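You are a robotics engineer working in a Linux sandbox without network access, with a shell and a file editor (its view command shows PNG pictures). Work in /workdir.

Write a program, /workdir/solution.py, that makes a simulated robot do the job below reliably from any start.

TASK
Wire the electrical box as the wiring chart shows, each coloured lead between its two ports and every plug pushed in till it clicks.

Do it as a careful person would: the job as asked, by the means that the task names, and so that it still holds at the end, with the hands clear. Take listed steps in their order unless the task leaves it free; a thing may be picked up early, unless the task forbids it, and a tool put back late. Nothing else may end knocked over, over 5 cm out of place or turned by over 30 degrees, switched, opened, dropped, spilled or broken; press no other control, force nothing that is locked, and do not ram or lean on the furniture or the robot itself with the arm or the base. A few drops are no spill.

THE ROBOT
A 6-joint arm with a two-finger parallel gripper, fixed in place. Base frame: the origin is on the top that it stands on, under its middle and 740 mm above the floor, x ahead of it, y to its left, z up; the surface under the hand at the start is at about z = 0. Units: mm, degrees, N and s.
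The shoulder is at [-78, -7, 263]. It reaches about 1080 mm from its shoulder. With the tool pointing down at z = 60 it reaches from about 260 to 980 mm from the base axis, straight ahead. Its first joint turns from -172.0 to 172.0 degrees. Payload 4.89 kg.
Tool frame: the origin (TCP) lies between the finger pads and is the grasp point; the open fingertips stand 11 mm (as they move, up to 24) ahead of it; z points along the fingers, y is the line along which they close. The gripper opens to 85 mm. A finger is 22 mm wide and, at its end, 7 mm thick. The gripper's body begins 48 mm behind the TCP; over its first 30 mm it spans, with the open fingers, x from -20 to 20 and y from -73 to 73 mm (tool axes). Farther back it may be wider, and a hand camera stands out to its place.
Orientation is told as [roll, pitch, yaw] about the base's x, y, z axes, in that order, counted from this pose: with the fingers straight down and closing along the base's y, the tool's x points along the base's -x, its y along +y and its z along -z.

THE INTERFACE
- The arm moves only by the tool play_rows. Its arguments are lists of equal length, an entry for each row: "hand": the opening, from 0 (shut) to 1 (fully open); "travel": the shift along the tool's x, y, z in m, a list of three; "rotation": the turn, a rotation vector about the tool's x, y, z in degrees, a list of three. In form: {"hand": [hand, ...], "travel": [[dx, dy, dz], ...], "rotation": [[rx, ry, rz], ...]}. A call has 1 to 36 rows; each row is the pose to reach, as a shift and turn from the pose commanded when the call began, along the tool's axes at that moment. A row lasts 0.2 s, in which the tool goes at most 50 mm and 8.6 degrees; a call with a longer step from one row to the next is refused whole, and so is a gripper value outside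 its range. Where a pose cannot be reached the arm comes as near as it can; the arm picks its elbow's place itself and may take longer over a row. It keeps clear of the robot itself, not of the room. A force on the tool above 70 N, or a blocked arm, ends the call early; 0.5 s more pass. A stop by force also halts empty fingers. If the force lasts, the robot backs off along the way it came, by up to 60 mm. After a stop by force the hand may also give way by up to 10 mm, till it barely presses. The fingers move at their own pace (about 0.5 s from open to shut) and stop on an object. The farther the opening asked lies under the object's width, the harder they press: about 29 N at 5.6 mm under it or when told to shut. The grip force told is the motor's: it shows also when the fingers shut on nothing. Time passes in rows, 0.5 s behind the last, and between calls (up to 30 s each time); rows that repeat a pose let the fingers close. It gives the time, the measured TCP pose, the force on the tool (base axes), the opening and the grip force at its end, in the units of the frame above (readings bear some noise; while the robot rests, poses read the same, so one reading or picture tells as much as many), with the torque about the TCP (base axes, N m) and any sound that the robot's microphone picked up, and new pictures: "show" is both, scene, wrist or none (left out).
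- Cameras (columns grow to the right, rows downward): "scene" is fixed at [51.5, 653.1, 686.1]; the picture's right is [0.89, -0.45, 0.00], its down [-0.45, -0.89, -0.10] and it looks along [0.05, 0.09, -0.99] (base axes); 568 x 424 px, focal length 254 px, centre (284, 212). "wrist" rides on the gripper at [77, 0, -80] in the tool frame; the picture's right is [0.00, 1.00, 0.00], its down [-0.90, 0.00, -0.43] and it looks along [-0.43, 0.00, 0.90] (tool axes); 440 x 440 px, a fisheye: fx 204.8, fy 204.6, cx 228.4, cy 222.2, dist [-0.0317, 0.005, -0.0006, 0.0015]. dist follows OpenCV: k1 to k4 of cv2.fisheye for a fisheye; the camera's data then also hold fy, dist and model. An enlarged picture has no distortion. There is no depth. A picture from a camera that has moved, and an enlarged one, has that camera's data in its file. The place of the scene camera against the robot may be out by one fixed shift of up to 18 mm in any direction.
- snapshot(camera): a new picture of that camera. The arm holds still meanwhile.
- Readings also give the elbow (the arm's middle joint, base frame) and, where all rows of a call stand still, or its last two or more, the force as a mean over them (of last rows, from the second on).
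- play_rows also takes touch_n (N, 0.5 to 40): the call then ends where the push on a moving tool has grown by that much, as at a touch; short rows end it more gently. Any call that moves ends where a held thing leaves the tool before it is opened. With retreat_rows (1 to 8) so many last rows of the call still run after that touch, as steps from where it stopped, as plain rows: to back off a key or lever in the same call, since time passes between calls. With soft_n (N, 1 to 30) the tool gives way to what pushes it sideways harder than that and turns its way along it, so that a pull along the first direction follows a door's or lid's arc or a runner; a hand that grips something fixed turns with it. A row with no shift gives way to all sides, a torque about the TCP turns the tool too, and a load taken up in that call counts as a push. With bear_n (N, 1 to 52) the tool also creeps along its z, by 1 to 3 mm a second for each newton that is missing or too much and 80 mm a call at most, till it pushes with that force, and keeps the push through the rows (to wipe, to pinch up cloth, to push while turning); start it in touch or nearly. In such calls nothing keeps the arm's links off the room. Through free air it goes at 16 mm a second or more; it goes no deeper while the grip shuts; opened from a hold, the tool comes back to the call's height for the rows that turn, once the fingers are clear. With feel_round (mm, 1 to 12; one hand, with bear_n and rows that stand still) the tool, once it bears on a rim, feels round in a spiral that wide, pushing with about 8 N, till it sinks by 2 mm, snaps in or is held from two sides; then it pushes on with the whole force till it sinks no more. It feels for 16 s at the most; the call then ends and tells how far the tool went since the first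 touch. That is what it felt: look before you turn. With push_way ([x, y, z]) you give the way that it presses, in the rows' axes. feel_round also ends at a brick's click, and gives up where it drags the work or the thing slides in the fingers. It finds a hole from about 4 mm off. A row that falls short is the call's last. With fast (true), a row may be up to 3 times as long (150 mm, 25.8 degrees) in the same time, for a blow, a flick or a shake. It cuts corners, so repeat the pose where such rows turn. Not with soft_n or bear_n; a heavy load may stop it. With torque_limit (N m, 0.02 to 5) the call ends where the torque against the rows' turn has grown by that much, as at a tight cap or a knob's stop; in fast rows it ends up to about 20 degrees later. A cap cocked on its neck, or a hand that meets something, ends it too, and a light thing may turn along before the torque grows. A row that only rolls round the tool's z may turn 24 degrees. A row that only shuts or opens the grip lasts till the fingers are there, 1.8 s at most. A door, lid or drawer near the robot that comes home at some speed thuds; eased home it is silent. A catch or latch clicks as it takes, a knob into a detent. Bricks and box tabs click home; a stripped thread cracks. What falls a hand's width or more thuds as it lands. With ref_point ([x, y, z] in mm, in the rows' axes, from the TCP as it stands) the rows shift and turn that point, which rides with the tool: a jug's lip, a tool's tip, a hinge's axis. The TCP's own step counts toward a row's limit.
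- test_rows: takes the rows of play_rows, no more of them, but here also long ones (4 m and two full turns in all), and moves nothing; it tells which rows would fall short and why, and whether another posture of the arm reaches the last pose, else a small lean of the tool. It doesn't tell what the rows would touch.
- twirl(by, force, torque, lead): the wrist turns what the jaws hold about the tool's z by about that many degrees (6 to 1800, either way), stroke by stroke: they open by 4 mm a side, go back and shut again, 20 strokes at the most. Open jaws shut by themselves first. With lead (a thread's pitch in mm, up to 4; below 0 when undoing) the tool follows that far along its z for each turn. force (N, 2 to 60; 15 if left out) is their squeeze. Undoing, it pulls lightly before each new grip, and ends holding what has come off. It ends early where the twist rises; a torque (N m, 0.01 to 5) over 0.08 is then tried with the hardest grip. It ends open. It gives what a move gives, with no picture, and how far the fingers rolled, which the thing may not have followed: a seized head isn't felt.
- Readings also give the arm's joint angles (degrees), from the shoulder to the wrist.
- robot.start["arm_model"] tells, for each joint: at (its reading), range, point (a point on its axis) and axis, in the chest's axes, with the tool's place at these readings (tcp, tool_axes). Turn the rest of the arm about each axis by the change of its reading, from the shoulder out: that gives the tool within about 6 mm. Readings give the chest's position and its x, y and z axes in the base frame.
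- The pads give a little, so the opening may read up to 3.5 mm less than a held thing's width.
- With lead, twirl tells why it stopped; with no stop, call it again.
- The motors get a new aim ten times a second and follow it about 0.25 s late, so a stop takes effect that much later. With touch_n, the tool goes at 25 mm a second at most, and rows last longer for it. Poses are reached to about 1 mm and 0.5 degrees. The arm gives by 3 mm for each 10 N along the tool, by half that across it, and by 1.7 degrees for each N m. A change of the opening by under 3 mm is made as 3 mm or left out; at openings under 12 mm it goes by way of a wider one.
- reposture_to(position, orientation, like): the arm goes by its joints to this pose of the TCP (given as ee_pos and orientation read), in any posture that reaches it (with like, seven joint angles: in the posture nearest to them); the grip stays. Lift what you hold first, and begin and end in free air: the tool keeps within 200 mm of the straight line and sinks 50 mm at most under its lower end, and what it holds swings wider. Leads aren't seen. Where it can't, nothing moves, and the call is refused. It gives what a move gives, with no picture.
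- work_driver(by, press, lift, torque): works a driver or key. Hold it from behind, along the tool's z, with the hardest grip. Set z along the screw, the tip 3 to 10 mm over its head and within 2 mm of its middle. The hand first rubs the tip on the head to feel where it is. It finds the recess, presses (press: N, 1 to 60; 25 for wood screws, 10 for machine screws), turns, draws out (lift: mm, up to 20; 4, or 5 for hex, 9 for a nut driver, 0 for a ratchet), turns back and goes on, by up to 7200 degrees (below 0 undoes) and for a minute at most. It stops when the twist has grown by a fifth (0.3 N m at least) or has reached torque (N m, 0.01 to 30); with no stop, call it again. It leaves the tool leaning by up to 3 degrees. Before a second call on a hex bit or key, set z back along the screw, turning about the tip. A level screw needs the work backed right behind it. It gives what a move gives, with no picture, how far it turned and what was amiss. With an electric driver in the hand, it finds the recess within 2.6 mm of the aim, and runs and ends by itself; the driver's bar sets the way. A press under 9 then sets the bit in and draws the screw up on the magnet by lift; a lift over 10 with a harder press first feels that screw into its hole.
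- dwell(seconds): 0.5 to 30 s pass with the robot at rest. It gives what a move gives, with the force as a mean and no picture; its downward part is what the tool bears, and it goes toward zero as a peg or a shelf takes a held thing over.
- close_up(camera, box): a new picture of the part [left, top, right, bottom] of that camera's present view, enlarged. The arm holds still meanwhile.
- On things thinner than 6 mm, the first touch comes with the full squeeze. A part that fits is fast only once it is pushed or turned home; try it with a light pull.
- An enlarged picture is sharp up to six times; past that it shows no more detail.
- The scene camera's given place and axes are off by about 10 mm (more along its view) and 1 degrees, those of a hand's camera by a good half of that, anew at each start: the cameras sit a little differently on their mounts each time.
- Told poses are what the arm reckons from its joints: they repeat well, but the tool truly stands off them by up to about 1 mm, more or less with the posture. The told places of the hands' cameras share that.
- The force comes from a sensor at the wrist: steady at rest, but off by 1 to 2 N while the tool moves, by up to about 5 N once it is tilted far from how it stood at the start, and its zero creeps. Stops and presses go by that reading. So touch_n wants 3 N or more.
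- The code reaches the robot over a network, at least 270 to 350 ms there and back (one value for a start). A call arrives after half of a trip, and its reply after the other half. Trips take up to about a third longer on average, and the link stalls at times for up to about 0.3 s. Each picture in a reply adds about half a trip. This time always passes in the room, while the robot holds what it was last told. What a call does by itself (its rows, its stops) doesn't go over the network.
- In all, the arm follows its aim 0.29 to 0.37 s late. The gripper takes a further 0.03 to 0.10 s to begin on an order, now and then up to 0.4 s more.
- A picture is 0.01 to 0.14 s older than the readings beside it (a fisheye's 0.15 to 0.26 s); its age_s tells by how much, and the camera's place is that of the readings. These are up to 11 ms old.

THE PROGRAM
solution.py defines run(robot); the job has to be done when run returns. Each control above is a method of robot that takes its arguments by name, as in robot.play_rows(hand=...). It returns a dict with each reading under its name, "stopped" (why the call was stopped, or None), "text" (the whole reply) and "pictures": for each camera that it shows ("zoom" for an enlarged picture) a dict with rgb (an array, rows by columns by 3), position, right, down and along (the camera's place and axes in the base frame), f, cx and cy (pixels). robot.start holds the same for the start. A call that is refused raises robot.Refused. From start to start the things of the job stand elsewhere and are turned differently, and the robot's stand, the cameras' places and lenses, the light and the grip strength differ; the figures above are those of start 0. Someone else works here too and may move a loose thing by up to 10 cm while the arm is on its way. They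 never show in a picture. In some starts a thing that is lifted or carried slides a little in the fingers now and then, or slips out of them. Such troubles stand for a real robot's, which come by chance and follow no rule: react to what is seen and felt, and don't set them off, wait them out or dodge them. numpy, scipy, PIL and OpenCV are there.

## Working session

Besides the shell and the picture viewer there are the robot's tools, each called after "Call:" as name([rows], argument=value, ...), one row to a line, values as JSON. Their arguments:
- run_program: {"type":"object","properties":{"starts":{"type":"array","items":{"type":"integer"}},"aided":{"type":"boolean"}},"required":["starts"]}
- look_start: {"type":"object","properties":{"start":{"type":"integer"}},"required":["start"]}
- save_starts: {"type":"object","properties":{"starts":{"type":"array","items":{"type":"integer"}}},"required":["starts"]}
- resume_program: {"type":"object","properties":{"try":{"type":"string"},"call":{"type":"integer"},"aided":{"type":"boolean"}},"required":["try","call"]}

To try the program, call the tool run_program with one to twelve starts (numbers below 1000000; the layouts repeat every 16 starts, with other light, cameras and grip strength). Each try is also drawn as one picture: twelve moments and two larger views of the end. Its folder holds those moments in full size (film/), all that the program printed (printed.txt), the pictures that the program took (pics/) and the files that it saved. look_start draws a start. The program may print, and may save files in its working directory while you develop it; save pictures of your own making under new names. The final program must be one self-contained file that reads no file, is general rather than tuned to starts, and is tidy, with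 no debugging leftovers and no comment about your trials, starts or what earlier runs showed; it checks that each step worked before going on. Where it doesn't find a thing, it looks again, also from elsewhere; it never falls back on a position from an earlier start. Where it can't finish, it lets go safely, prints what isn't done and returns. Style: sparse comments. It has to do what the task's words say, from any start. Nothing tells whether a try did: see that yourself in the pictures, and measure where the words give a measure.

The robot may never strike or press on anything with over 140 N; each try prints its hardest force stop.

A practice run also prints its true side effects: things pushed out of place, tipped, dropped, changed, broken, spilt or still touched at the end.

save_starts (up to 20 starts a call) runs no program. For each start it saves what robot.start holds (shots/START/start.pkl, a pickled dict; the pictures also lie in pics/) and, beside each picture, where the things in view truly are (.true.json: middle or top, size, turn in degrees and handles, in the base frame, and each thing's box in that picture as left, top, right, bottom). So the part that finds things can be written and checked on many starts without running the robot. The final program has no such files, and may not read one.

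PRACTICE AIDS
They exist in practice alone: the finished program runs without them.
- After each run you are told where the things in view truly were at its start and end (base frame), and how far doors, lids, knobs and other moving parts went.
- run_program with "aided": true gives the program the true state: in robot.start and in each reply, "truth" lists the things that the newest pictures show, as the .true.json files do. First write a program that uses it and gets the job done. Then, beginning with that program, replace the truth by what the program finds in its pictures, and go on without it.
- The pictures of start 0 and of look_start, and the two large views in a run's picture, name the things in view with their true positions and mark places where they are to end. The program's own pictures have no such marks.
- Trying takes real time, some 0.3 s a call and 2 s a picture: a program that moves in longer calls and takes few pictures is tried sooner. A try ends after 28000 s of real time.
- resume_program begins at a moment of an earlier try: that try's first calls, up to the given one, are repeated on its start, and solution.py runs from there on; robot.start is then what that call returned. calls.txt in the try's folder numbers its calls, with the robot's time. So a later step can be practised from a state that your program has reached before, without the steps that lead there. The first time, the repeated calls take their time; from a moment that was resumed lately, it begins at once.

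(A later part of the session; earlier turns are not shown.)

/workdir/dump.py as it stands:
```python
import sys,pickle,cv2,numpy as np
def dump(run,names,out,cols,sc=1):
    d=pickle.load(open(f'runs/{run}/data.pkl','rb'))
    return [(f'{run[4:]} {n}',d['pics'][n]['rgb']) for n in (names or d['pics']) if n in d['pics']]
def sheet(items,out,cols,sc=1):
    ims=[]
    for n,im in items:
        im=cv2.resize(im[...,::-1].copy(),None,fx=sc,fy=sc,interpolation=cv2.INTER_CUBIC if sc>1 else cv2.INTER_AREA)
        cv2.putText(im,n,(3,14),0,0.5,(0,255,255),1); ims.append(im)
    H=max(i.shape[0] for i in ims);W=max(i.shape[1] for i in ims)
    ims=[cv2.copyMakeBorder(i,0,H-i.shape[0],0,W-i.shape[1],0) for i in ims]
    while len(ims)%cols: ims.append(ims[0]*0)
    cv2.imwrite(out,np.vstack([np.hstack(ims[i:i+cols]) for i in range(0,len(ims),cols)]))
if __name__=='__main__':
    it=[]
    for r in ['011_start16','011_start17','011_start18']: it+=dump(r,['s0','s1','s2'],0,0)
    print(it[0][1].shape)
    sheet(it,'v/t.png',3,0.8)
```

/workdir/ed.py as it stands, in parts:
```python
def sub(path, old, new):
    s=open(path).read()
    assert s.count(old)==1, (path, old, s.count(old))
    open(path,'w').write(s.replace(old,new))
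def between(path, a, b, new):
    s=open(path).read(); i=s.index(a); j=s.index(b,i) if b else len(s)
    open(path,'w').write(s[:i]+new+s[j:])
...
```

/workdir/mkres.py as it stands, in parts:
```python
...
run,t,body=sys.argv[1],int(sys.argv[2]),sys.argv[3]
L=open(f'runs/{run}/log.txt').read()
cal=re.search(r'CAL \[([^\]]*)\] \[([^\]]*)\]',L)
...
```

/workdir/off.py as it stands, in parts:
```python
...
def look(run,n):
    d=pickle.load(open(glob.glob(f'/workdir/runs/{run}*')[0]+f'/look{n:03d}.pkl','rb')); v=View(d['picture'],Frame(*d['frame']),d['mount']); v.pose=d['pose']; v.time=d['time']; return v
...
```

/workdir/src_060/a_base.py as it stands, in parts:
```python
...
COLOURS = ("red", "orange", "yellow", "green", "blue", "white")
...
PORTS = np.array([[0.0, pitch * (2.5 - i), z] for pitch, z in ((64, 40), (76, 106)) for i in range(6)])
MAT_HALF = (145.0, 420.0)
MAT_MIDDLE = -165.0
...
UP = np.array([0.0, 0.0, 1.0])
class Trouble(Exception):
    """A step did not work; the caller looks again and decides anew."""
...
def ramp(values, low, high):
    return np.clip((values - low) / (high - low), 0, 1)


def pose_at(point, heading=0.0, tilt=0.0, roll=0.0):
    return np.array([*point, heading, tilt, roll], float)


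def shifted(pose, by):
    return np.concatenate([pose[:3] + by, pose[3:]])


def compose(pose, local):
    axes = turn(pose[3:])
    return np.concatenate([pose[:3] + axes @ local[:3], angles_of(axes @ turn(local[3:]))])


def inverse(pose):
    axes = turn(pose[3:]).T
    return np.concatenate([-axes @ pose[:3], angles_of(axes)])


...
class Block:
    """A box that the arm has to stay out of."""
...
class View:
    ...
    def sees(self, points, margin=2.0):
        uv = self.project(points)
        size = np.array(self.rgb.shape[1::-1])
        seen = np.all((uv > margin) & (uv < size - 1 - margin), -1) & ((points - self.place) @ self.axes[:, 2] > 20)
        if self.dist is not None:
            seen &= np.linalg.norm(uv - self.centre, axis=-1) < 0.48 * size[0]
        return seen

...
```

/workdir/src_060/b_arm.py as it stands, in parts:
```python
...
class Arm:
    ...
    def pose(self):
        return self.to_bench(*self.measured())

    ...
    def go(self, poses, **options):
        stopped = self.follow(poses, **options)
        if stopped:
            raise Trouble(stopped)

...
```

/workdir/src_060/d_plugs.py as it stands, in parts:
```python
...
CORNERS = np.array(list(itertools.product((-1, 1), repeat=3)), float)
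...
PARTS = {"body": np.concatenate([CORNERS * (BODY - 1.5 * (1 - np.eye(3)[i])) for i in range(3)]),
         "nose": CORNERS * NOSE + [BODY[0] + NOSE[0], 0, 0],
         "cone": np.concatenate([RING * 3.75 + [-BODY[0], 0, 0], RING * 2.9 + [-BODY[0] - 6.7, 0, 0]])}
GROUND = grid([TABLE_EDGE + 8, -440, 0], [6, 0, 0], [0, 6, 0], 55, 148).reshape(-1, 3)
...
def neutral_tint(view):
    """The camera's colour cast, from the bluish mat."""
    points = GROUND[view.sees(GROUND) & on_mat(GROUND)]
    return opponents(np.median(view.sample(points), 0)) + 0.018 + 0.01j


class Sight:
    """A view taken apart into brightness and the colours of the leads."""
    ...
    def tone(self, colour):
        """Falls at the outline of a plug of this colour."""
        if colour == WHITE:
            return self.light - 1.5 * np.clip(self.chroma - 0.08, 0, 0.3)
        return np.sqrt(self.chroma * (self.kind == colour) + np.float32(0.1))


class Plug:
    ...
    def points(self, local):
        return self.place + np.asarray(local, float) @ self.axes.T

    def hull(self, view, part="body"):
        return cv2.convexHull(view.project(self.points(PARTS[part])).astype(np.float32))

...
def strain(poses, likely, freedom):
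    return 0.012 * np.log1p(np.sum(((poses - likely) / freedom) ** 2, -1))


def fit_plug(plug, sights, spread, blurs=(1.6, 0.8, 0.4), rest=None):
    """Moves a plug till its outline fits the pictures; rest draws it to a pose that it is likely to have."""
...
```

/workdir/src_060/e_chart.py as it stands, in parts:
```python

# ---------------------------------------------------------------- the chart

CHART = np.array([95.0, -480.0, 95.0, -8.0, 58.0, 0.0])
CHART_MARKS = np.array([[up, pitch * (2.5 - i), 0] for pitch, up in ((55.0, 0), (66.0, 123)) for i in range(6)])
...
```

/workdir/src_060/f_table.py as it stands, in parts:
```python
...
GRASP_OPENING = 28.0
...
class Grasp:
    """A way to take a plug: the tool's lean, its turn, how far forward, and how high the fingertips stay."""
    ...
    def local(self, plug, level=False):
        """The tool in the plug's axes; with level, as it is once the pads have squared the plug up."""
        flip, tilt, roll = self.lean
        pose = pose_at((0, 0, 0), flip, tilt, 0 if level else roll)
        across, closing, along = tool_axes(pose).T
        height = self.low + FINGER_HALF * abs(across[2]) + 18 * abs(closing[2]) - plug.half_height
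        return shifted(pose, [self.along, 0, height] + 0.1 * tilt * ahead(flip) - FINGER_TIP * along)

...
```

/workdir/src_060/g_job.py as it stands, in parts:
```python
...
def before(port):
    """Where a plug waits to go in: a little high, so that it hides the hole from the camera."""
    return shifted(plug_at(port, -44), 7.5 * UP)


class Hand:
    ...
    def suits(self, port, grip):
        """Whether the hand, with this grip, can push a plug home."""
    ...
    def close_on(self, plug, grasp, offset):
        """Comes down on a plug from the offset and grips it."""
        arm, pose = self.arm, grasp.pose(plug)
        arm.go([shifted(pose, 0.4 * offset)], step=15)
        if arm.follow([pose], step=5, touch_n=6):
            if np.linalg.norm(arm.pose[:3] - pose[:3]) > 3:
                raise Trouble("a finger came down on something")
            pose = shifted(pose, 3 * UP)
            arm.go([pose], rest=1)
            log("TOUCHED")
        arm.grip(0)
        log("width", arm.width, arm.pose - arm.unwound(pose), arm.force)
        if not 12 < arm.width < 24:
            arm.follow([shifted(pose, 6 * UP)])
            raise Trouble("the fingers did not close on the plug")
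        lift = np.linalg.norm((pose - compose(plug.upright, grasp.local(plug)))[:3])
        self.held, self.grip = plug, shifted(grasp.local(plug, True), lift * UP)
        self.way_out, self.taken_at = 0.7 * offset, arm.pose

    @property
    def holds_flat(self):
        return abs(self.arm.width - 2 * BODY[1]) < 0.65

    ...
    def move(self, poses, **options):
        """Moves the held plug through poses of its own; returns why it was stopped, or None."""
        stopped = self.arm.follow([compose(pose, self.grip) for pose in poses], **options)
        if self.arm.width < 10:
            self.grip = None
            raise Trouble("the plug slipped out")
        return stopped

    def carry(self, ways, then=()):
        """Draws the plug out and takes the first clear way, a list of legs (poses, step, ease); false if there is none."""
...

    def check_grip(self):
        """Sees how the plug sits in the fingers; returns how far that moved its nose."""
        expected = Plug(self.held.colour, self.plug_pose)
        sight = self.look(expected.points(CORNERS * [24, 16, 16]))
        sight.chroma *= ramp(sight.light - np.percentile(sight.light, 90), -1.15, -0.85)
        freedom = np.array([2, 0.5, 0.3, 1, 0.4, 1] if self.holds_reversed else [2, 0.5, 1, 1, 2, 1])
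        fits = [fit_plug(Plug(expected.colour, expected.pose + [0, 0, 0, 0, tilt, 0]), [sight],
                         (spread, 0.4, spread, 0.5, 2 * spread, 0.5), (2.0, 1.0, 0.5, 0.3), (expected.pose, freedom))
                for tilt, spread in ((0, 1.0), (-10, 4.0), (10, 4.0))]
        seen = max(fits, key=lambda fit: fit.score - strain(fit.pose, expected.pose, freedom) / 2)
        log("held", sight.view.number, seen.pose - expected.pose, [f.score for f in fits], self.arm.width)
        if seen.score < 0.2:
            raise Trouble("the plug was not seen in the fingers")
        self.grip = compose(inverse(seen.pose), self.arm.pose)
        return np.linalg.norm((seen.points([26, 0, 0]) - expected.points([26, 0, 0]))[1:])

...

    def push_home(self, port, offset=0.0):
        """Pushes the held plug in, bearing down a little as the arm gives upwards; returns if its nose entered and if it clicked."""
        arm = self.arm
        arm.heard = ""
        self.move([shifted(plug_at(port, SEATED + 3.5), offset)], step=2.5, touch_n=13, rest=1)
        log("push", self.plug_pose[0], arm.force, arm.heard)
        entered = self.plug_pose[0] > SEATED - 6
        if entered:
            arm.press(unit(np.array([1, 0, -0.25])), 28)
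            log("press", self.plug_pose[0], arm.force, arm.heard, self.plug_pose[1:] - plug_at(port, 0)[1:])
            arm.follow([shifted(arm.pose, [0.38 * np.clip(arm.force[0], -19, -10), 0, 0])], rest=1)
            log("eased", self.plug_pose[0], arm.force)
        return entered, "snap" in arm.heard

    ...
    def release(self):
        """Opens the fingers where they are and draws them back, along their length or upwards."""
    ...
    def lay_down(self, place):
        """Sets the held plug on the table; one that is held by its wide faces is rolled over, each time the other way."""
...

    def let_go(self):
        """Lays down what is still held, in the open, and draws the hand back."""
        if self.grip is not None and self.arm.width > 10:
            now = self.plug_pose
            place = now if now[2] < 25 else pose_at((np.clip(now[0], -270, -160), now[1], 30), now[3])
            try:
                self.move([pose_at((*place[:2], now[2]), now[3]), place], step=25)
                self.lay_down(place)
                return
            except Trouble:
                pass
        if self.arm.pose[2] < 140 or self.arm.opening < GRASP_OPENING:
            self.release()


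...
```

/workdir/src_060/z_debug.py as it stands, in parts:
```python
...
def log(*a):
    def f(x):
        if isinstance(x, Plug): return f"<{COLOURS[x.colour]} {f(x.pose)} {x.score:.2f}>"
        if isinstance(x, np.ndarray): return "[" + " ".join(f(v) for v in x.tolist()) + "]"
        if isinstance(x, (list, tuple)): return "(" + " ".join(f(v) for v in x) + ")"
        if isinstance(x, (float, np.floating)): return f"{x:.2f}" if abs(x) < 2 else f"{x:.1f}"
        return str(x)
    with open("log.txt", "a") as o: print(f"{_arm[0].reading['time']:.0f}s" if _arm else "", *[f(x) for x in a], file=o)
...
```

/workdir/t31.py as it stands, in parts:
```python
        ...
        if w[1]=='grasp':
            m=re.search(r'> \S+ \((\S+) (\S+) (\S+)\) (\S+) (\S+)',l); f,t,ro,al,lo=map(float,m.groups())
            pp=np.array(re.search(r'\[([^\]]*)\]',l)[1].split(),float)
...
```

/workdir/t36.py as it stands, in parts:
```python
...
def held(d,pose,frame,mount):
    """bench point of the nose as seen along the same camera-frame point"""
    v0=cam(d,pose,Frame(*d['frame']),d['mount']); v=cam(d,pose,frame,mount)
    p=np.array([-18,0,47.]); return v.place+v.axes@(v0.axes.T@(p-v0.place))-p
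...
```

```bash
cd /workdir && cat > t61.py <<'E'
from off import *
from dump import sheet
run='060_start172'
g=Grasp(35,0,0,-1.5,1.5)
tint=neutral_tint(look(run,9)) if 0 else None
for n in range(5,14):
    v=look(run,n)
    if v.sees(GROUND).mean()>0.9: tint=neutral_tint(v); print(n,tint); break
items=[]
for n in (18,19,20,28):
    v=look(run,n); s=Sight(v,tint)
    P=Plug(2,pose_at([0,0,7]))
    exp=Plug(2,compose(v.pose,inverse(g.local(P,True))))
    im=v.rgb.copy()
    for part in PARTS: cv2.polylines(im,[exp.hull(v,part).round().astype(np.int32)],True,(255,0,0),1)
    items.append((f'{n}',cv2.resize(im,(340,340))))
    s.chroma *= ramp(s.light - np.percentile(s.light, 90), -1.15, -0.85)
    t=s.tone(2); items.append(('tone',cv2.resize(np.dstack([np.clip((t-0.3)*200,0,255).astype(np.uint8)]*3),(340,340))))
sheet(items,'v/t.png',4,1)
E
python3 t61.py
```

```text
11 (-0.02675696224547754-0.0026425602987182554j)
```

View /workdir/v/t.png

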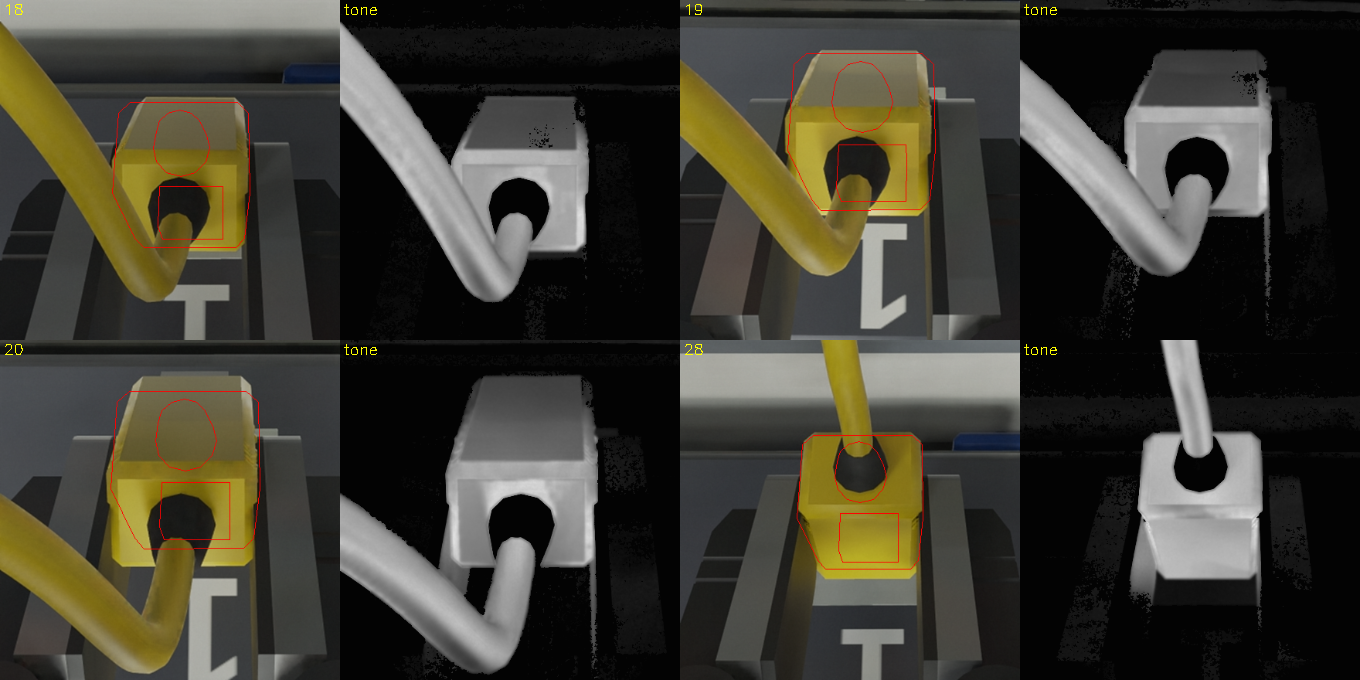

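```bash
cd /workdir && grep -n "FURNITURE\|CHART_ROOM" -A2 src/c_bench.py src/e_chart.py | head -30; cat > t62.py <<'E'
import glob,re,math
for f in sorted(glob.glob('runs/0[3-6]*_*/log.txt')):
    cur=None
    for l in open(f):
        w=l.split()
        if len(w)<3: continue
        if w[1]=='nearer':
            p=list(map(float,re.search(r'\[(.*?)\]',l)[1].split())); cur=(p[0]+26*math.cos(math.radians(p[3]))+5.4*abs(math.sin(math.radians(p[3]))),p,w[0])
        elif w[1] in('held','STAGED','TROUBLE') and cur:
            if cur[0]>-4 and abs(cur[1][1])<270: print(f[5:-8],cur[2],f'nose {cur[0]:.1f}',cur[1][:4],l.strip()[:90])
            cur=None
E
python3 t62.py
```

```text
src/c_bench.py:95:FURNITURE = (Block((0, -248, 0), (75, 248, 168)), Block((75, -230, 0), (150, 230, 120)),
src/c_bench.py-96-             Block((345, -900, 0), (400, 900, 1000)))
src/c_bench.py:97:CHART_ROOM = Block((-110, -260, -300), (230, 235, 3), (20, -480, 95, -5, 58, 0))
src/c_bench.py-98-CALIBRATION_POSES = ((-170, 0, 200, 0, 35, 0), (-110, 90, 140, 0, 45, 0), (-110, 50, 150, -35, 35, 0),
src/c_bench.py-99-                     (-110, 0, 230, 0, 5, 0), (-110, -60, 150, 35, 35, 0), (-110, -90, 140, 0, 45, 0),
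--
src/c_bench.py:115:                arm.solids = [*FURNITURE, CHART_ROOM]
src/c_bench.py-116-                if calibrate(arm, sightings):
src/c_bench.py-117-                    return
--
src/e_chart.py:51:                arm.solids = [*FURNITURE, Block((-108, -222, -200), (212, 220, 3), place)]
src/e_chart.py-52-                return wiring
src/e_chart.py-53-    raise Trouble("the chart could not be read")
030_start60 303s nose -1.8 [-28.3, 46.5, 7.1, 13.3] 332s held 46 [0.90 -0.73 -0.10 0.32 0.07 0.48] (0.53 0.52 0.52) 18.0
033_start25 178s nose 0.8 [-25.7, -67.6, 7.0, 15.8] 206s held 30 [0.39 -0.36 -0.00 0.07 -0.01 -0.15] (0.52 0.52 0.52) 17.9
033_start27 185s nose 2.6 [-23.6, 229.5, 7.0, -20.9] 215s held 31 [0.93 -0.31 -0.35 0.16 2.1 0.07] (0.52 0.52 0.52) 18.0
042_start137 196s nose -0.8 [-27.3, -65.8, 7.0, 14.0] 225s held 32 [0.73 -0.33 0.04 0.21 0.30 -0.20] (0.47 0.47 0.47) 18.0
049_start140 74s nose 4.8 [-21.8, 2.1, 7.2, 12.6] 106s held 18 [-0.02 -0.19 -3.7 -0.91 -24.2 0.56] (0.32 0.55 0.48) 17.9
060_start169 205s nose 0.4 [-26.1, -67.6, 6.9, 16.4] 235s held 32 [0.95 -0.31 -0.57 0.25 -0.03 0.14] (0.52 0.52 0.52) 17.9
060_start171 205s nose 1.9 [-24.3, 229.5, 6.8, -20.9] 236s held 33 [0.30 0.21 -0.14 0.13 -0.13 0.00] (0.52 0.52 0.52) 17.9
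060_start172 72s nose 5.4 [-21.2, 2.2, 6.7, 12.4] 103s held 18 [7.9 -0.19 1.82 -0.08 -10.8 0.34] (0.30 0.35 0.38) 17.9
```

```bash
cd /workdir && cat > t63.py <<'E'
from off import *
import re
from multiprocessing import Pool
def one(run):
    out=[]
    for n in range(5,14):
        v=look(run,n)
        if v.sees(GROUND).mean()>0.9: tint=neutral_tint(v); break
    g=None
    for l in open(f'runs/{run}/log.txt'):
        w=l.split()
        if w[1]=='grasp':
            m=re.search(r'> \S+ \((\S+) (\S+) (\S+)\) (\S+) (\S+)',l); g=Grasp(float(m[2]),float(m[3]),float(m[1]),float(m[4]),float(m[5])); c=COLOURS.index(w[2][1:])
        if w[1]=='held' and g:
            v=look(run,int(w[2])); s=Sight(v,tint)
            s.chroma *= ramp(s.light - np.percentile(s.light, 90), -1.15, -0.85)
            grip=g.local(Plug(c,pose_at([0,0,7])),True); e=Plug(c,compose(v.pose,inverse(grip)))
            freedom = np.array([2, 0.5, 0.3, 1, 0.4, 1] if g.lean[0] else [2, 0.5, 1, 1, 2, 1])
            fits=[fit_plug(Plug(c,e.pose+[0,0,0,0,t,0]),[s],(sp,0.4,sp,0.5,2*sp,0.5),(2.0,1.0,0.5,0.3),(e.pose,freedom)) for t,sp in ((0,1.),(-10,4.),(10,4.),(-35,4.),(35,4.))]
            sc=np.array([f.score-strain(f.pose,e.pose,freedom)/2 for f in fits])
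            k=sc.argmax(); d=fits[k].pose-e.pose
            margin=sc[:3].max()-max([x for x,f in zip(sc,fits) if abs(f.pose[4]-e.pose[4])>15],default=0)
            if k>2 and sc[k]>sc[:3].max()+0.005 or margin<0.05: out.append(f'{run} {w[2]} {COLOURS[c]} flip{g.lean[0]} {sc} {d} {margin:.2f}')
            g=None
    return out
runs=[os.path.basename(p) for p in sorted(glob.glob('runs/049_*')+glob.glob('runs/060_*'))]
with Pool(2) as p:
    for o in p.imap(one,runs): 
        for x in o: print(x)
E
OMP_NUM_THREADS=1 timeout 560 python3 t63.py
```

```text
049_start138 169 orange flip0.0 [0.18 0.21 0.24 0.22 0.13] [-9.72 -0.7   0.24 -0.78  4.3   0.4 ] 0.01
049_start138 177 orange flip0.0 [0.29 0.27 0.21 0.22 0.31] [-3.92 -0.32  5.4   0.37 20.56 -0.13] -0.02
049_start140 18 yellow flip0.0 [0.31 0.51 0.45 0.51 0.51] [ -0.02  -0.19  -3.68  -0.91 -24.21   0.56] 0.00
049_start140 120 yellow flip0.0 [0.4  0.42 0.41 0.33 0.45] [-0.12 -0.12 -0.28  1.36  0.41  0.68] 0.09
049_start141 185 yellow flip0.0 [0.39 0.4  0.39 0.36 0.44] [-1.27  0.21  0.59 -0.39  0.32  0.29] 0.04
049_start142 98 orange flip0.0 [0.43 0.42 0.43 0.44 0.43] [ 1.26  0.58 -0.07 -1.16 -0.16 -0.49] 0.43
049_start148 164 yellow flip0.0 [0.43 0.42 0.43 0.44 0.43] [-0.25 -0.32  0.19 -1.27  0.09  0.08] 0.43
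049_start150 89 white flip180.0 [0.35 0.34 0.34 0.36 0.34] [-0.04 -0.17 -0.55  0.72 -0.01  1.18] 0.35
060_start170 115 orange flip0.0 [0.47 0.47 0.47 0.48 0.48] [ 0.07  0.05 -0.14  0.39  0.16 -0.01] 0.47
060_start172 18 yellow flip0.0 [0.29 0.32 0.36 0.33 0.13] [  7.89  -0.19   1.82  -0.08 -10.84   0.34] 0.02
060_start172 74 white flip0.0 [0.57 0.56 0.56 0.58 0.56] [ 0.82 -0.16  0.31  0.01 -2.46 -0.39] 0.57
060_start173 121 orange flip0.0 [0.5  0.5  0.5  0.44 0.52] [-0.53 -0.32 -0.38  1.09 -0.92 -0.56] 0.50
```

```bash
cd /workdir && cat > t64.py <<'E'
import glob,re,math,numpy as np
rows=[]
for f in sorted(glob.glob('runs/03[8]_*/log.txt')+glob.glob('runs/04[29]_*/log.txt')+glob.glob('runs/06*_*/log.txt')):
    cur=None;flip=0
    for l in open(f):
        w=l.split()
        if len(w)<2: continue
        if w[1]=='grasp': flip=int(re.search(r'> \S+ \((\S+)',l)[1]); cur=None; first=True
        if w[1]=='held' and first:
            d=list(map(float,re.search(r'\[(.*?)\]',l)[1].split())); s=max(map(float,re.search(r'\((.*?)\)',l)[1].split()))
            cur=[f[5:-8],w[2],flip,s,d,0]; first=False
        if cur and w[1]=='push': cur[5]+=1
        if cur and w[1] in('SEATED','NOTIN','TROUBLE'): rows.append(cur+[w[1]]); cur=None
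print(len(rows))
for fl in (0,180): print(fl,np.percentile([r[3] for r in rows if r[2]==fl],[0,1,3,10,50,90]), sum(r[2]==fl for r in rows))
for r in rows:
    if r[6]!='SEATED' or r[5]>1 or r[3]<(0.39 if r[2]==0 else 0.3) or np.hypot(r[4][0],r[4][2])>4 or abs(r[4][4])>8: print(r)
E
python3 t64.py
```

```text
570
0 [0.26  0.33  0.36  0.4   0.48  0.567] 544
180 [0.31  0.31  0.31  0.355 0.415 0.47 ] 26
['038_start113', '134', 0, 0.33, [0.71, 0.32, -0.97, -0.05, -0.88, -0.22], 1, 'SEATED']
['038_start113', '142', 0, 0.36, [1.59, 0.5, 0.51, -0.01, -0.73, 0.07], 1, 'SEATED']
['038_start114', '55', 180, 0.47, [0.36, -0.67, -0.48, 0.43, 0.17, 0.3], 2, 'SEATED']
['038_start115', '89', 0, 0.42, [-0.35, 0.25, -0.52, 0.0, -0.08, -0.18], 2, 'SEATED']
['038_start115', '106', 0, 0.37, [0.52, 0.27, 0.08, 0.21, -1.24, -0.61], 1, 'SEATED']
['038_start115', '114', 0, 0.35, [0.08, 0.49, -0.4, 0.19, -0.8, -0.28], 1, 'SEATED']
['038_start116', '48', 0, 0.37, [8.3, 0.12, 0.24, 0.03, -2.8, 2.2], 1, 'SEATED']
['038_start116', '118', 0, 0.38, [-0.03, -0.11, -0.71, 0.08, -0.17, -0.27], 1, 'SEATED']
['038_start116', '134', 0, 0.34, [0.98, -0.59, 0.75, 0.79, 0.41, 0.36], 1, 'SEATED']
['038_start118', '81', 0, 0.35, [2.6, 0.67, -2.0, 0.12, 0.53, -0.29], 1, 'SEATED']
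['038_start118', '104', 0, 0.37, [1.99, 0.82, -0.07, -0.39, -0.33, -0.6], 1, 'SEATED']
['038_start118', '112', 180, 0.31, [-0.35, 0.61, -0.05, -0.03, 0.09, -0.88], 7, 'NOTIN']
['038_start118', '155', 0, 0.38, [0.51, 0.45, -0.59, -0.45, -0.11, -0.09], 1, 'SEATED']
['038_start118', '163', 180, 0.31, [-0.62, 1.03, 0.02, 0.01, 0.25, -0.64], 7, 'NOTIN']
['038_start120', '73', 0, 0.36, [0.35, -0.18, -0.25, 0.7, -0.68, -0.65], 1, 'SEATED']
['038_start125', '82', 0, 0.33, [2.1, -0.02, 1.47, 0.14, -0.81, -0.64], 1, 'SEATED']
['038_start125', '90', 0, 0.35, [1.9, -0.04, -0.75, 0.84, -1.4, -0.14], 1, 'SEATED']
['038_start125', '120', 0, 0.41, [1.75, -0.46, -0.83, -0.31, 0.47, -0.13], 2, 'SEATED']
['038_start125', '129', 0, 0.38, [0.31, -0.18, 0.18, 0.05, -0.14, 0.2], 1, 'SEATED']
['038_start126', '91', 0, 0.37, [0.34, -0.38, -0.64, -0.01, -0.9, 0.08], 1, 'SEATED']
['038_start127', '33', 0, 0.51, [1.54, 0.32, -0.01, 0.19, 0.57, 0.2], 2, 'SEATED']
['042_start128', '67', 0, 0.37, [-0.93, -0.07, -0.82, -0.16, -2.7, -0.56], 1, 'SEATED']
['042_start130', '116', 0, 0.57, [4.2, 0.48, -5.0, 0.82, 0.48, -0.32], 0, 'NOTIN']
['042_start130', '224', 0, 0.4, [0.48, 0.77, 0.84, 0.74, -0.47, 0.09], 2, 'SEATED']
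['042_start131', '97', 0, 0.36, [0.13, 0.12, -0.54, 0.3, -0.02, -0.14], 1, 'SEATED']
['042_start132', '123', 0, 0.35, [0.63, -0.62, -0.59, 0.06, -0.36, -0.4], 1, 'SEATED']
['042_start136', '81', 0, 0.29, [0.46, 0.16, -0.6, -0.14, -5.0, -0.07], 7, 'NOTIN']
['042_start136', '97', 0, 0.33, [-3.1, 0.94, -0.25, -0.33, -1.17, 0.95], 1, 'NOTIN']
['042_start136', '106', 0, 0.32, [0.69, 0.55, -0.89, 0.1, -0.91, 0.16], 1, 'SEATED']
['042_start136', '122', 0, 0.36, [0.03, 0.26, -0.21, -0.0, -0.47, -0.16], 1, 'SEATED']
['042_start136', '138', 0, 0.39, [0.02, 0.32, -0.23, -0.22, 0.4, -0.24], 2, 'SEATED']
['042_start137', '125', 0, 0.34, [1.85, -0.17, -0.59, 0.44, -0.51, 0.21], 1, 'SEATED']
['042_start138', '390', 0, 0.28, [-16.2, 0.33, 9.8, -1.58, 2.1, -1.95], 0, 'NOTIN']
['049_start133', '128', 0, 0.37, [0.23, -0.18, -0.35, 1.03, -0.55, -0.05], 1, 'SEATED']
['049_start138', '146', 0, 0.37, [1.9, -0.16, -0.23, 0.54, -0.99, -0.33], 1, 'SEATED']
['049_start138', '169', 0, 0.26, [-9.7, -0.7, 0.24, -0.78, 4.3, 0.4], 0, 'NOTIN']
['049_start138', '177', 0, 0.3, [-2.6, -0.59, 1.76, -0.55, 1.63, -0.9], 2, 'NOTIN']
['049_start140', '18', 0, 0.55, [-0.02, -0.19, -3.7, -0.91, -24.2, 0.56], 6, 'SEATED']
['049_start140', '80', 0, 0.36, [0.58, 0.05, 0.06, 0.36, -0.25, -0.25], 1, 'SEATED']
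['049_start140', '104', 0, 0.35, [-0.16, -0.05, -0.62, 0.53, -0.24, 0.04], 1, 'SEATED']
['049_start142', '25', 0, 0.38, [3.0, 0.75, -0.88, -0.12, 0.01, -0.85], 1, 'SEATED']
['049_start142', '106', 0, 0.34, [2.8, 0.56, -0.03, -0.11, -0.75, 0.23], 1, 'SEATED']
['049_start143', '74', 0, 0.36, [0.0, 0.47, 0.37, -0.57, -0.26, -0.52], 1, 'SEATED']
['049_start148', '195', 0, 0.37, [0.36, 0.17, -0.46, 0.19, -0.68, -0.18], 1, 'SEATED']
['049_start150', '81', 0, 0.37, [0.94, 0.33, -0.51, -0.37, -1.1, -0.17], 1, 'SEATED']
['049_start150', '89', 180, 0.35, [-0.04, -0.27, -0.32, 0.88, -0.05, 0.56], 4, 'SEATED']
['049_start154', '111', 0, 0.37, [0.9, -0.53, -0.22, 1.7, -0.13, 0.08], 1, 'SEATED']
['049_start162', '143', 0, 0.38, [0.96, 0.35, -0.23, 0.73, -0.55, -0.54], 1, 'SEATED']
['049_start162', '151', 0, 0.4, [2.4, 0.17, -2.2, 0.07, 7.5, -0.49], 0, 'NOTIN']
['060_start163', '81', 0, 0.36, [-0.2, 0.11, 0.37, 0.55, -0.82, -0.36], 1, 'SEATED']
['060_start165', '41', 0, 0.58, [1.75, 0.34, -4.0, -0.18, 10.1, 0.06], 1, 'SEATED']
['060_start170', '49', 0, 0.52, [1.5, 0.0, -0.37, 0.06, 0.68, -0.03], 1, 'NOTIN']
['060_start172', '18', 0, 0.38, [7.9, -0.19, 1.82, -0.08, -10.8, 0.34], 2, 'NOTIN']
['060_start174', '25', 0, 0.38, [2.3, -0.27, -0.78, 0.36, 0.12, -0.05], 1, 'SEATED']
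['060_start174', '105', 0, 0.38, [0.76, -0.44, 0.47, 0.25, -1.33, -2.6], 1, 'SEATED']
['060_start174', '113', 0, 0.38, [1.03, -0.68, -0.27, 0.71, -0.76, -0.11], 1, 'SEATED']
```

```bash
cd /workdir && cat > e1.py <<'E'
from ed import *
sub(G, '''        self.held, self.grip = plug, shifted(grasp.local(plug, True), lift * UP)
''', '''        self.held, self.grip = plug, shifted(grasp.local(plug, True), lift * UP)
        corners = plug.points(np.concatenate(list(PARTS.values())))
        under_box = corners[np.abs(corners[:, 1]) < BOX_HALF + 4, 0].max(initial=-3) + 3
        if under_box > 0:
            arm.go([shifted(pose, [-under_box, 0, 1])], step=5)
''')
between(G, "    def check_grip(self):", "    def push_home(", '''    def seen_plug(self):
        """The pose of the held plug as the camera shows it."""
        expected = Plug(self.held.colour, self.plug_pose)
        sight = self.look(expected.points(CORNERS * [24, 16, 16]))
        sight.chroma *= ramp(sight.light - np.percentile(sight.light, 90), -1.15, -0.85)
        freedom = np.array([2, 0.5, 0.3, 1, 0.4, 1] if self.holds_reversed else [2, 0.5, 1, 1, 2, 1])
        fits = [fit_plug(Plug(expected.colour, expected.pose + [0, 0, 0, 0, tilt, 0]), [sight],
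                         (spread, 0.4, spread, 0.5, 2 * spread, 0.5), (2.0, 1.0, 0.5, 0.3), (expected.pose, freedom))
                for tilt, spread in ((0, 1.0), (-10, 4.0), (10, 4.0))]
        seen = max(fits, key=lambda fit: fit.score - strain(fit.pose, expected.pose, freedom) / 2)
        log("held", sight.view.number, seen.pose - expected.pose, [f.score for f in fits], self.arm.width)
        if seen.score < 0.2:
            raise Trouble("the plug was not seen in the fingers")
        return seen.pose

    def line_up(self, port):
        """Holds the plug before its port; false if it has slid too far in the fingers to be pushed home."""
        for _ in range(3):
            self.move([before(port)], step=8, rest=2)
            seen = self.seen_plug()
            grip, nose = compose(inverse(seen), self.arm.pose), pose_at((26, 0, 0))
            if abs(seen[4]) > 16 or not self.suits(port, grip):
                log("SLID")
                return False
            moved = np.linalg.norm((compose(seen, nose) - compose(self.plug_pose, nose))[1:3])
            self.grip = grip
            if moved < 2:
                break
        return True

''')
between(G, "    def let_go(self):", "\n\n# ------", '''    def let_go(self):
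        """Lays down what is still held, in the open if a way there is clear, and draws the hand back."""
        if self.grip is not None and self.arm.width > 10:
            now, self.way_out = self.plug_pose, np.zeros(3)
            places = [now] if now[2] < 25 else [pose_at((x, now[1], 30), now[3]) for x in (np.clip(now[0], -270, -160), -220, min(now[0], -70))]
            try:
                if self.carry([([pose_at((*place[:2], now[2]), now[3]), place], 25, 2)] for place in places):
                    self.lay_down(self.plug_pose)
                    return
            except Trouble:
                pass
        if self.arm.pose[2] < 140 or self.arm.opening < GRASP_OPENING:
            self.release()
''')
sub(A, "MAT_HALF = (", "BOX_HALF = 248.0\nMAT_HALF = (")
sub(C, "Block((0, -248, 0), (75, 248, 168))", "Block((0, -BOX_HALF, 0), (75, BOX_HALF, 168))")
E
python3 e1.py; sh mk.sh; cat src/c_bench.py src/e_chart.py
```

```text
# ---------------------------------------------------------------- finding the bench and the ports

COARSE, SPAN = 12.0, 115
WORKSHOP = grid([-SPAN * COARSE, -SPAN * COARSE, 0], [COARSE, 0, 0], [0, COARSE, 0], 2 * SPAN + 1, 2 * SPAN + 1)


def ground_layers(picture):
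    """A picture laid on the plane of the table: grey mat against white top, and blue wall or warm floor."""
    view = View(picture, Frame())
    rgb, seen = view.sample(WORKSHOP).astype(np.float32) + 4, view.sees(WORKSHOP)
    near = rgb[seen & (np.linalg.norm(WORKSHOP, axis=2) < 1000)]
    if len(near):
        rgb /= np.median(near[near.mean(1) >= np.percentile(near.mean(1), 90)], 0)
    light, cool = rgb.mean(2), np.log(rgb[..., 2] / rgb[..., 0])
    mat = (light > 0.3) & (light < 0.75) & (cool > -0.03) & (cool < 0.35)
    top = (light > 0.78) & (abs(cool) < 0.15)
    return (np.dstack([1.0 * mat - top, cool > 0.6, (cool < -0.1) & (light > 0.3)]) * seen[..., None]).astype(np.float32)


def mat_frames(pictures):
    """The two bench frames that fit the mat, the likelier first: the wall is behind it, the floor before it."""
    layers = sum(ground_layers(picture) for picture in pictures)
    deep, wide = (2 * int(half / COARSE) + 1 for half in MAT_HALF)
    found = []
    for heading in np.arange(0, 180, 3.0):
        spin = cv2.getRotationMatrix2D((SPAN, SPAN), heading, 1)
        mat, wall, floor = np.moveaxis(cv2.warpAffine(layers, spin, layers.shape[:2]), 2, 0)
        inner, outer = (cv2.boxFilter(mat, -1, (deep + rim, wide + rim), normalize=False, borderType=cv2.BORDER_CONSTANT)
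                        for rim in (0, 8))
        score = inner / (deep * wide) - (outer - inner) / (8 * (deep + wide + 8))
        v, u = np.unravel_index(np.argmax(score), score.shape)
        across = WORKSHOP[0, :, 0] - WORKSHOP[0, u, 0]
        rear = 4 * wall * (abs(across) > 510) - floor * (abs(across) > 190)
        facing = np.sum((rear * np.sign(across) * (abs(across) < 800))[max(v - wide // 2, 0):v + wide // 2])
        found.append((score[v, u], turn([heading, 0, 0]) @ WORKSHOP[v, u], heading - 180 * (facing < 0)))
    _, middle, heading = max(found, key=lambda fit: fit[0])
    return [Frame(*(middle - MAT_MIDDLE * ahead(h)), wrap(h)) for h in (heading, heading + 180)]


def hole_response(view, middle, half_y, half_z, scale):
    """How much each place of the port face around a point looks like a dark hole in a light frame."""
    y, z = np.meshgrid(np.arange(-10 * scale, 10 * scale + 1), np.arange(-8 * scale, 8 * scale + 1))
    hole = np.clip(6.2 * scale - abs(y) + 0.5, 0, 1) * np.clip(4.2 * scale - abs(z) + 0.5, 0, 1)
    pattern = cv2.GaussianBlur((1 - hole).astype(np.float32), (0, 0), 0.4 * scale)
    points = grid(middle + [0, -half_y - 10, -half_z - 8], [0, 1 / scale, 0], [0, 0, 1 / scale],
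                  2 * (half_y + 10) * scale + 1, 2 * (half_z + 8) * scale + 1)
    face = view.sample(points, view.rgb.astype(np.float32).mean(2))
    response = cv2.matchTemplate(face, pattern, cv2.TM_CCOEFF_NORMED)
    inner = points[8 * scale:-8 * scale, 10 * scale:-10 * scale]
    return response * view.sees(inner, 6), inner


def first_ports(view):
    """Matches the holes in a wide picture to the pattern of ports: {port: pixel}."""
    response, points = hole_response(view, np.array([0, 0, 70.0]), 330, 110, 2)
    peaks = points[(response > 0.72) & (response == cv2.dilate(response, np.ones((21, 21))))][:80]
    holes, model = peaks[:, 1] + 1j * peaks[:, 2], PORTS[:, 1] + 1j * PORTS[:, 2]
    best, best_score = {}, 7.0
    for (a, b), (i, j) in itertools.product(itertools.permutations(holes, 2), ((0, 4), (1, 5), (1, 4), (7, 10))):
        scale = (b - a) / (model[j] - model[i])
        if not 0.75 < abs(scale) < 1.3 or abs(np.angle(scale)) > 0.25:
            continue
        gaps = np.abs((a + scale * (model - model[i]))[:, None] - holes)
        score = np.sum(np.clip(1.3 - gaps.min(1) / 8, 0, 1))
        if score > best_score:
            best_score = score
            best = {k: view.project(peaks[gaps[k].argmin()]) for k in range(12) if gaps[k].min() < 8}
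    return best


def port_pixels(view, reach):
    """The exact pixel of each port that shows within reach (mm) of where it is expected."""
    found = {}
    for k in np.flatnonzero(view.sees(PORTS, 10)):
        response, points = hole_response(view, PORTS[k], reach, reach, 4)
        v, u = np.unravel_index(np.argmax(response), response.shape)
        if response[v, u] > 0.88 and 0 < v < response.shape[0] - 1 and 0 < u < response.shape[1] - 1:
            fine = [0.5 * (a - c) / (a - 2 * b + c) for a, b, c in (response[v, u - 1:u + 2], response[v - 1:v + 2, u])]
            found[k] = view.project(points[v, u] + np.array([0, *fine]) / 4)
    return found


def adjust(sightings, frame, mount):
    """The bench frame and the camera's mount that best explain all sightings of the ports."""
    def residuals(values):
        errors = [View(picture, Frame(*values[:4]), values[4:]).project(PORTS[list(found)]) - list(found.values())
                  for picture, found in sightings if found]
        return np.concatenate([np.concatenate(errors).ravel(), values[2:3] / 3, values[4:7] / 30, values[7:] / 2])
    fit = least_squares(residuals, np.concatenate([frame.values, mount]), loss="soft_l1", f_scale=0.5)
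    return Frame(*fit.x[:4]), fit.x[4:], float(np.sqrt(np.mean(fit.fun ** 2)))


FURNITURE = (Block((0, -BOX_HALF, 0), (75, BOX_HALF, 168)), Block((75, -230, 0), (150, 230, 120)),
             Block((345, -900, 0), (400, 900, 1000)))
CHART_ROOM = Block((-110, -260, -300), (230, 235, 3), (20, -480, 95, -5, 58, 0))
CALIBRATION_POSES = ((-170, 0, 200, 0, 35, 0), (-110, 90, 140, 0, 45, 0), (-110, 50, 150, -35, 35, 0),
                     (-110, 0, 230, 0, 5, 0), (-110, -60, 150, 35, 35, 0), (-110, -90, 140, 0, 45, 0),
                     (-90, 0, 110, 0, 35, 0), (-130, 60, 120, 180, -55, 0), (-130, -60, 120, 180, -55, 0))


def find_box(arm):
    """Finds the box from afar, then looks at its ports from several sides to calibrate the camera."""
    pictures = list(arm.robot.start["pictures"].values())
    for aside in (0, 120, -120, 0):
        for arm.frame in mat_frames(pictures):
            way = [raised(arm.pose, 360), pose_at([-200, aside, 350], 0, 10)]
            if not arm.reaches(way) or arm.follow(way, opening=FULL_OPEN, rest=1):
                continue
            view = arm.look(PORTS, 30)
            sightings = [(view.picture, first_ports(view))]
            if sightings[0][1]:
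                arm.frame, arm.mount, _ = adjust(sightings, arm.frame, np.zeros(6))
                arm.solids = [*FURNITURE, CHART_ROOM]
                if calibrate(arm, sightings):
                    return
        arm.follow([raised(arm.pose, 360) + [0, 0, 0, 90, 0, 0]], rest=1)
        pictures = [arm.robot.snapshot(camera=camera)["pictures"][camera] for camera in ("scene", "wrist")]
    raise Trouble("the box was not found")


def calibrate(arm, sightings):
    for pose in np.array(CALIBRATION_POSES, float):
        if not arm.travel(pose, FULL_OPEN, heights=(0, 230)):
            continue
        facing = pose[1] - pose[0] * math.tan(math.radians(pose[3]))
        view = arm.look(PORTS[np.abs(PORTS[:, 1] - facing) < min(200, 40 + 0.8 * pose[2])], 10)
        sightings.append((view.picture, port_pixels(view, 12)))
        arm.frame, arm.mount, _ = adjust(sightings, arm.frame, arm.mount)
    sightings = [(picture, port_pixels(View(picture, arm.frame, arm.mount), 3)) for picture, _ in sightings]
    if sum(len(found) >= 4 for _, found in sightings) < 4:
        return False
    arm.frame, arm.mount, error = adjust(sightings, arm.frame, arm.mount)
    log("CAL", arm.frame.values, arm.mount, error)
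    return error < 0.8


# ---------------------------------------------------------------- the chart

CHART = np.array([95.0, -480.0, 95.0, -8.0, 58.0, 0.0])
CHART_MARKS = np.array([[up, pitch * (2.5 - i), 0] for pitch, up in ((55.0, 0), (66.0, 123)) for i in range(6)])
CHART_POSES = ((-130, -220, 330, -35, 55, 0), (-160, -150, 340, -40, 55, 0), (-150, -280, 230, -25, 60, 0),
               (-200, -60, 330, -50, 50, 0), (-60, -200, 380, -60, 50, 0))


def chart_pose(sight):
    """Finds the sheet beside the box by its dark strip of port numbers and the coloured ends of its lines."""
    edges = [((x, y), (step, 0)) for x, step in ((7, 1), (-37, -1)) for y in np.arange(-165, 166, 55)]
    edges += [((x, 172 * side), (0, side)) for x in (-4, -15, -26) for side in (-1, 1)]
    points, normals = (np.pad(part, ((0, 0), (0, 1))) for part in np.array(edges, float).transpose(1, 0, 2))
    painted = cv2.GaussianBlur(ramp(sight.chroma, 0.07, 0.15), (0, 0), 2.5)
    pose = CHART
    for spans, counts, reach in (((126, 84, 16), (43, 29, 17), 6.0), ((8, 8, 2), (9, 9, 9), 2.5)):
        moves = np.array(list(itertools.product(*(np.linspace(-s, s, n) for s, n in zip(spans, counts)))))
        poses = pose + np.pad(np.insert(moves, 2, 0, 1), ((0, 0), (0, 2)))

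        def sample(local, image):
            return sight.view.sample(poses[:, None, :3] + local @ turn(poses[:, 3:]).transpose(0, 2, 1), image)
        strip = np.tanh((sample(points + reach * normals, sight.light) - sample(points - reach * normals, sight.light)) / 0.5)
        marks = sample(CHART_MARKS, painted) - sample(CHART_MARKS + [16, 0, 0] * np.sign(CHART_MARKS[:, :1] - 60), painted)
        pose = poses[(np.clip(strip, 0, 1).mean(1) + marks.mean(1)).argmax()]
    return pose


def chart_wiring(sight, pose):
    """The lower and upper port of each colour, or None where more than one end in a row is unclear."""
    patch = grid([-4, -4, 0], [2, 0, 0], [0, 2, 0], 5, 5).reshape(-1, 3)
    points = pose[:3] + (CHART_MARKS[:, None] + patch) @ turn(pose[3:]).T
    light = sight.view.sample(points, sight.light)
    shares = np.array([sight.view.sample(points, sight.mask(colour)) for colour in range(WHITE)])
    white = (1 - shares.sum(0)) * (light > np.median(light) - 0.2)
    shares = (np.concatenate([shares, [white]]) * sight.view.sees(points)).mean(2)
    wiring = np.stack([linear_sum_assignment(-shares[:, row:row + 6])[1] + row for row in (0, 6)], 1)
    one_white = np.sort(shares[WHITE].reshape(2, 6))[:, -2].max() < 0.3
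    return wiring if one_white and np.sort(np.take_along_axis(shares, wiring, 1), 0)[1].min() > 0.6 else None


def read_chart(arm, tint):
    corners = CHART[:3] + np.array([[x, y, 0] for x in (-110, 190) for y in (-250, 250)]) @ turn(CHART[3:]).T
    for pose in np.array(CHART_POSES, float):
        if arm.travel(pose, FULL_OPEN):
            sight = Sight(arm.look(corners), tint)
            place = chart_pose(sight)
            wiring = chart_wiring(sight, place)
            if wiring is not None:
                arm.solids = [*FURNITURE, Block((-108, -222, -200), (212, 220, 3), place)]
                return wiring
    raise Trouble("the chart could not be read")
```

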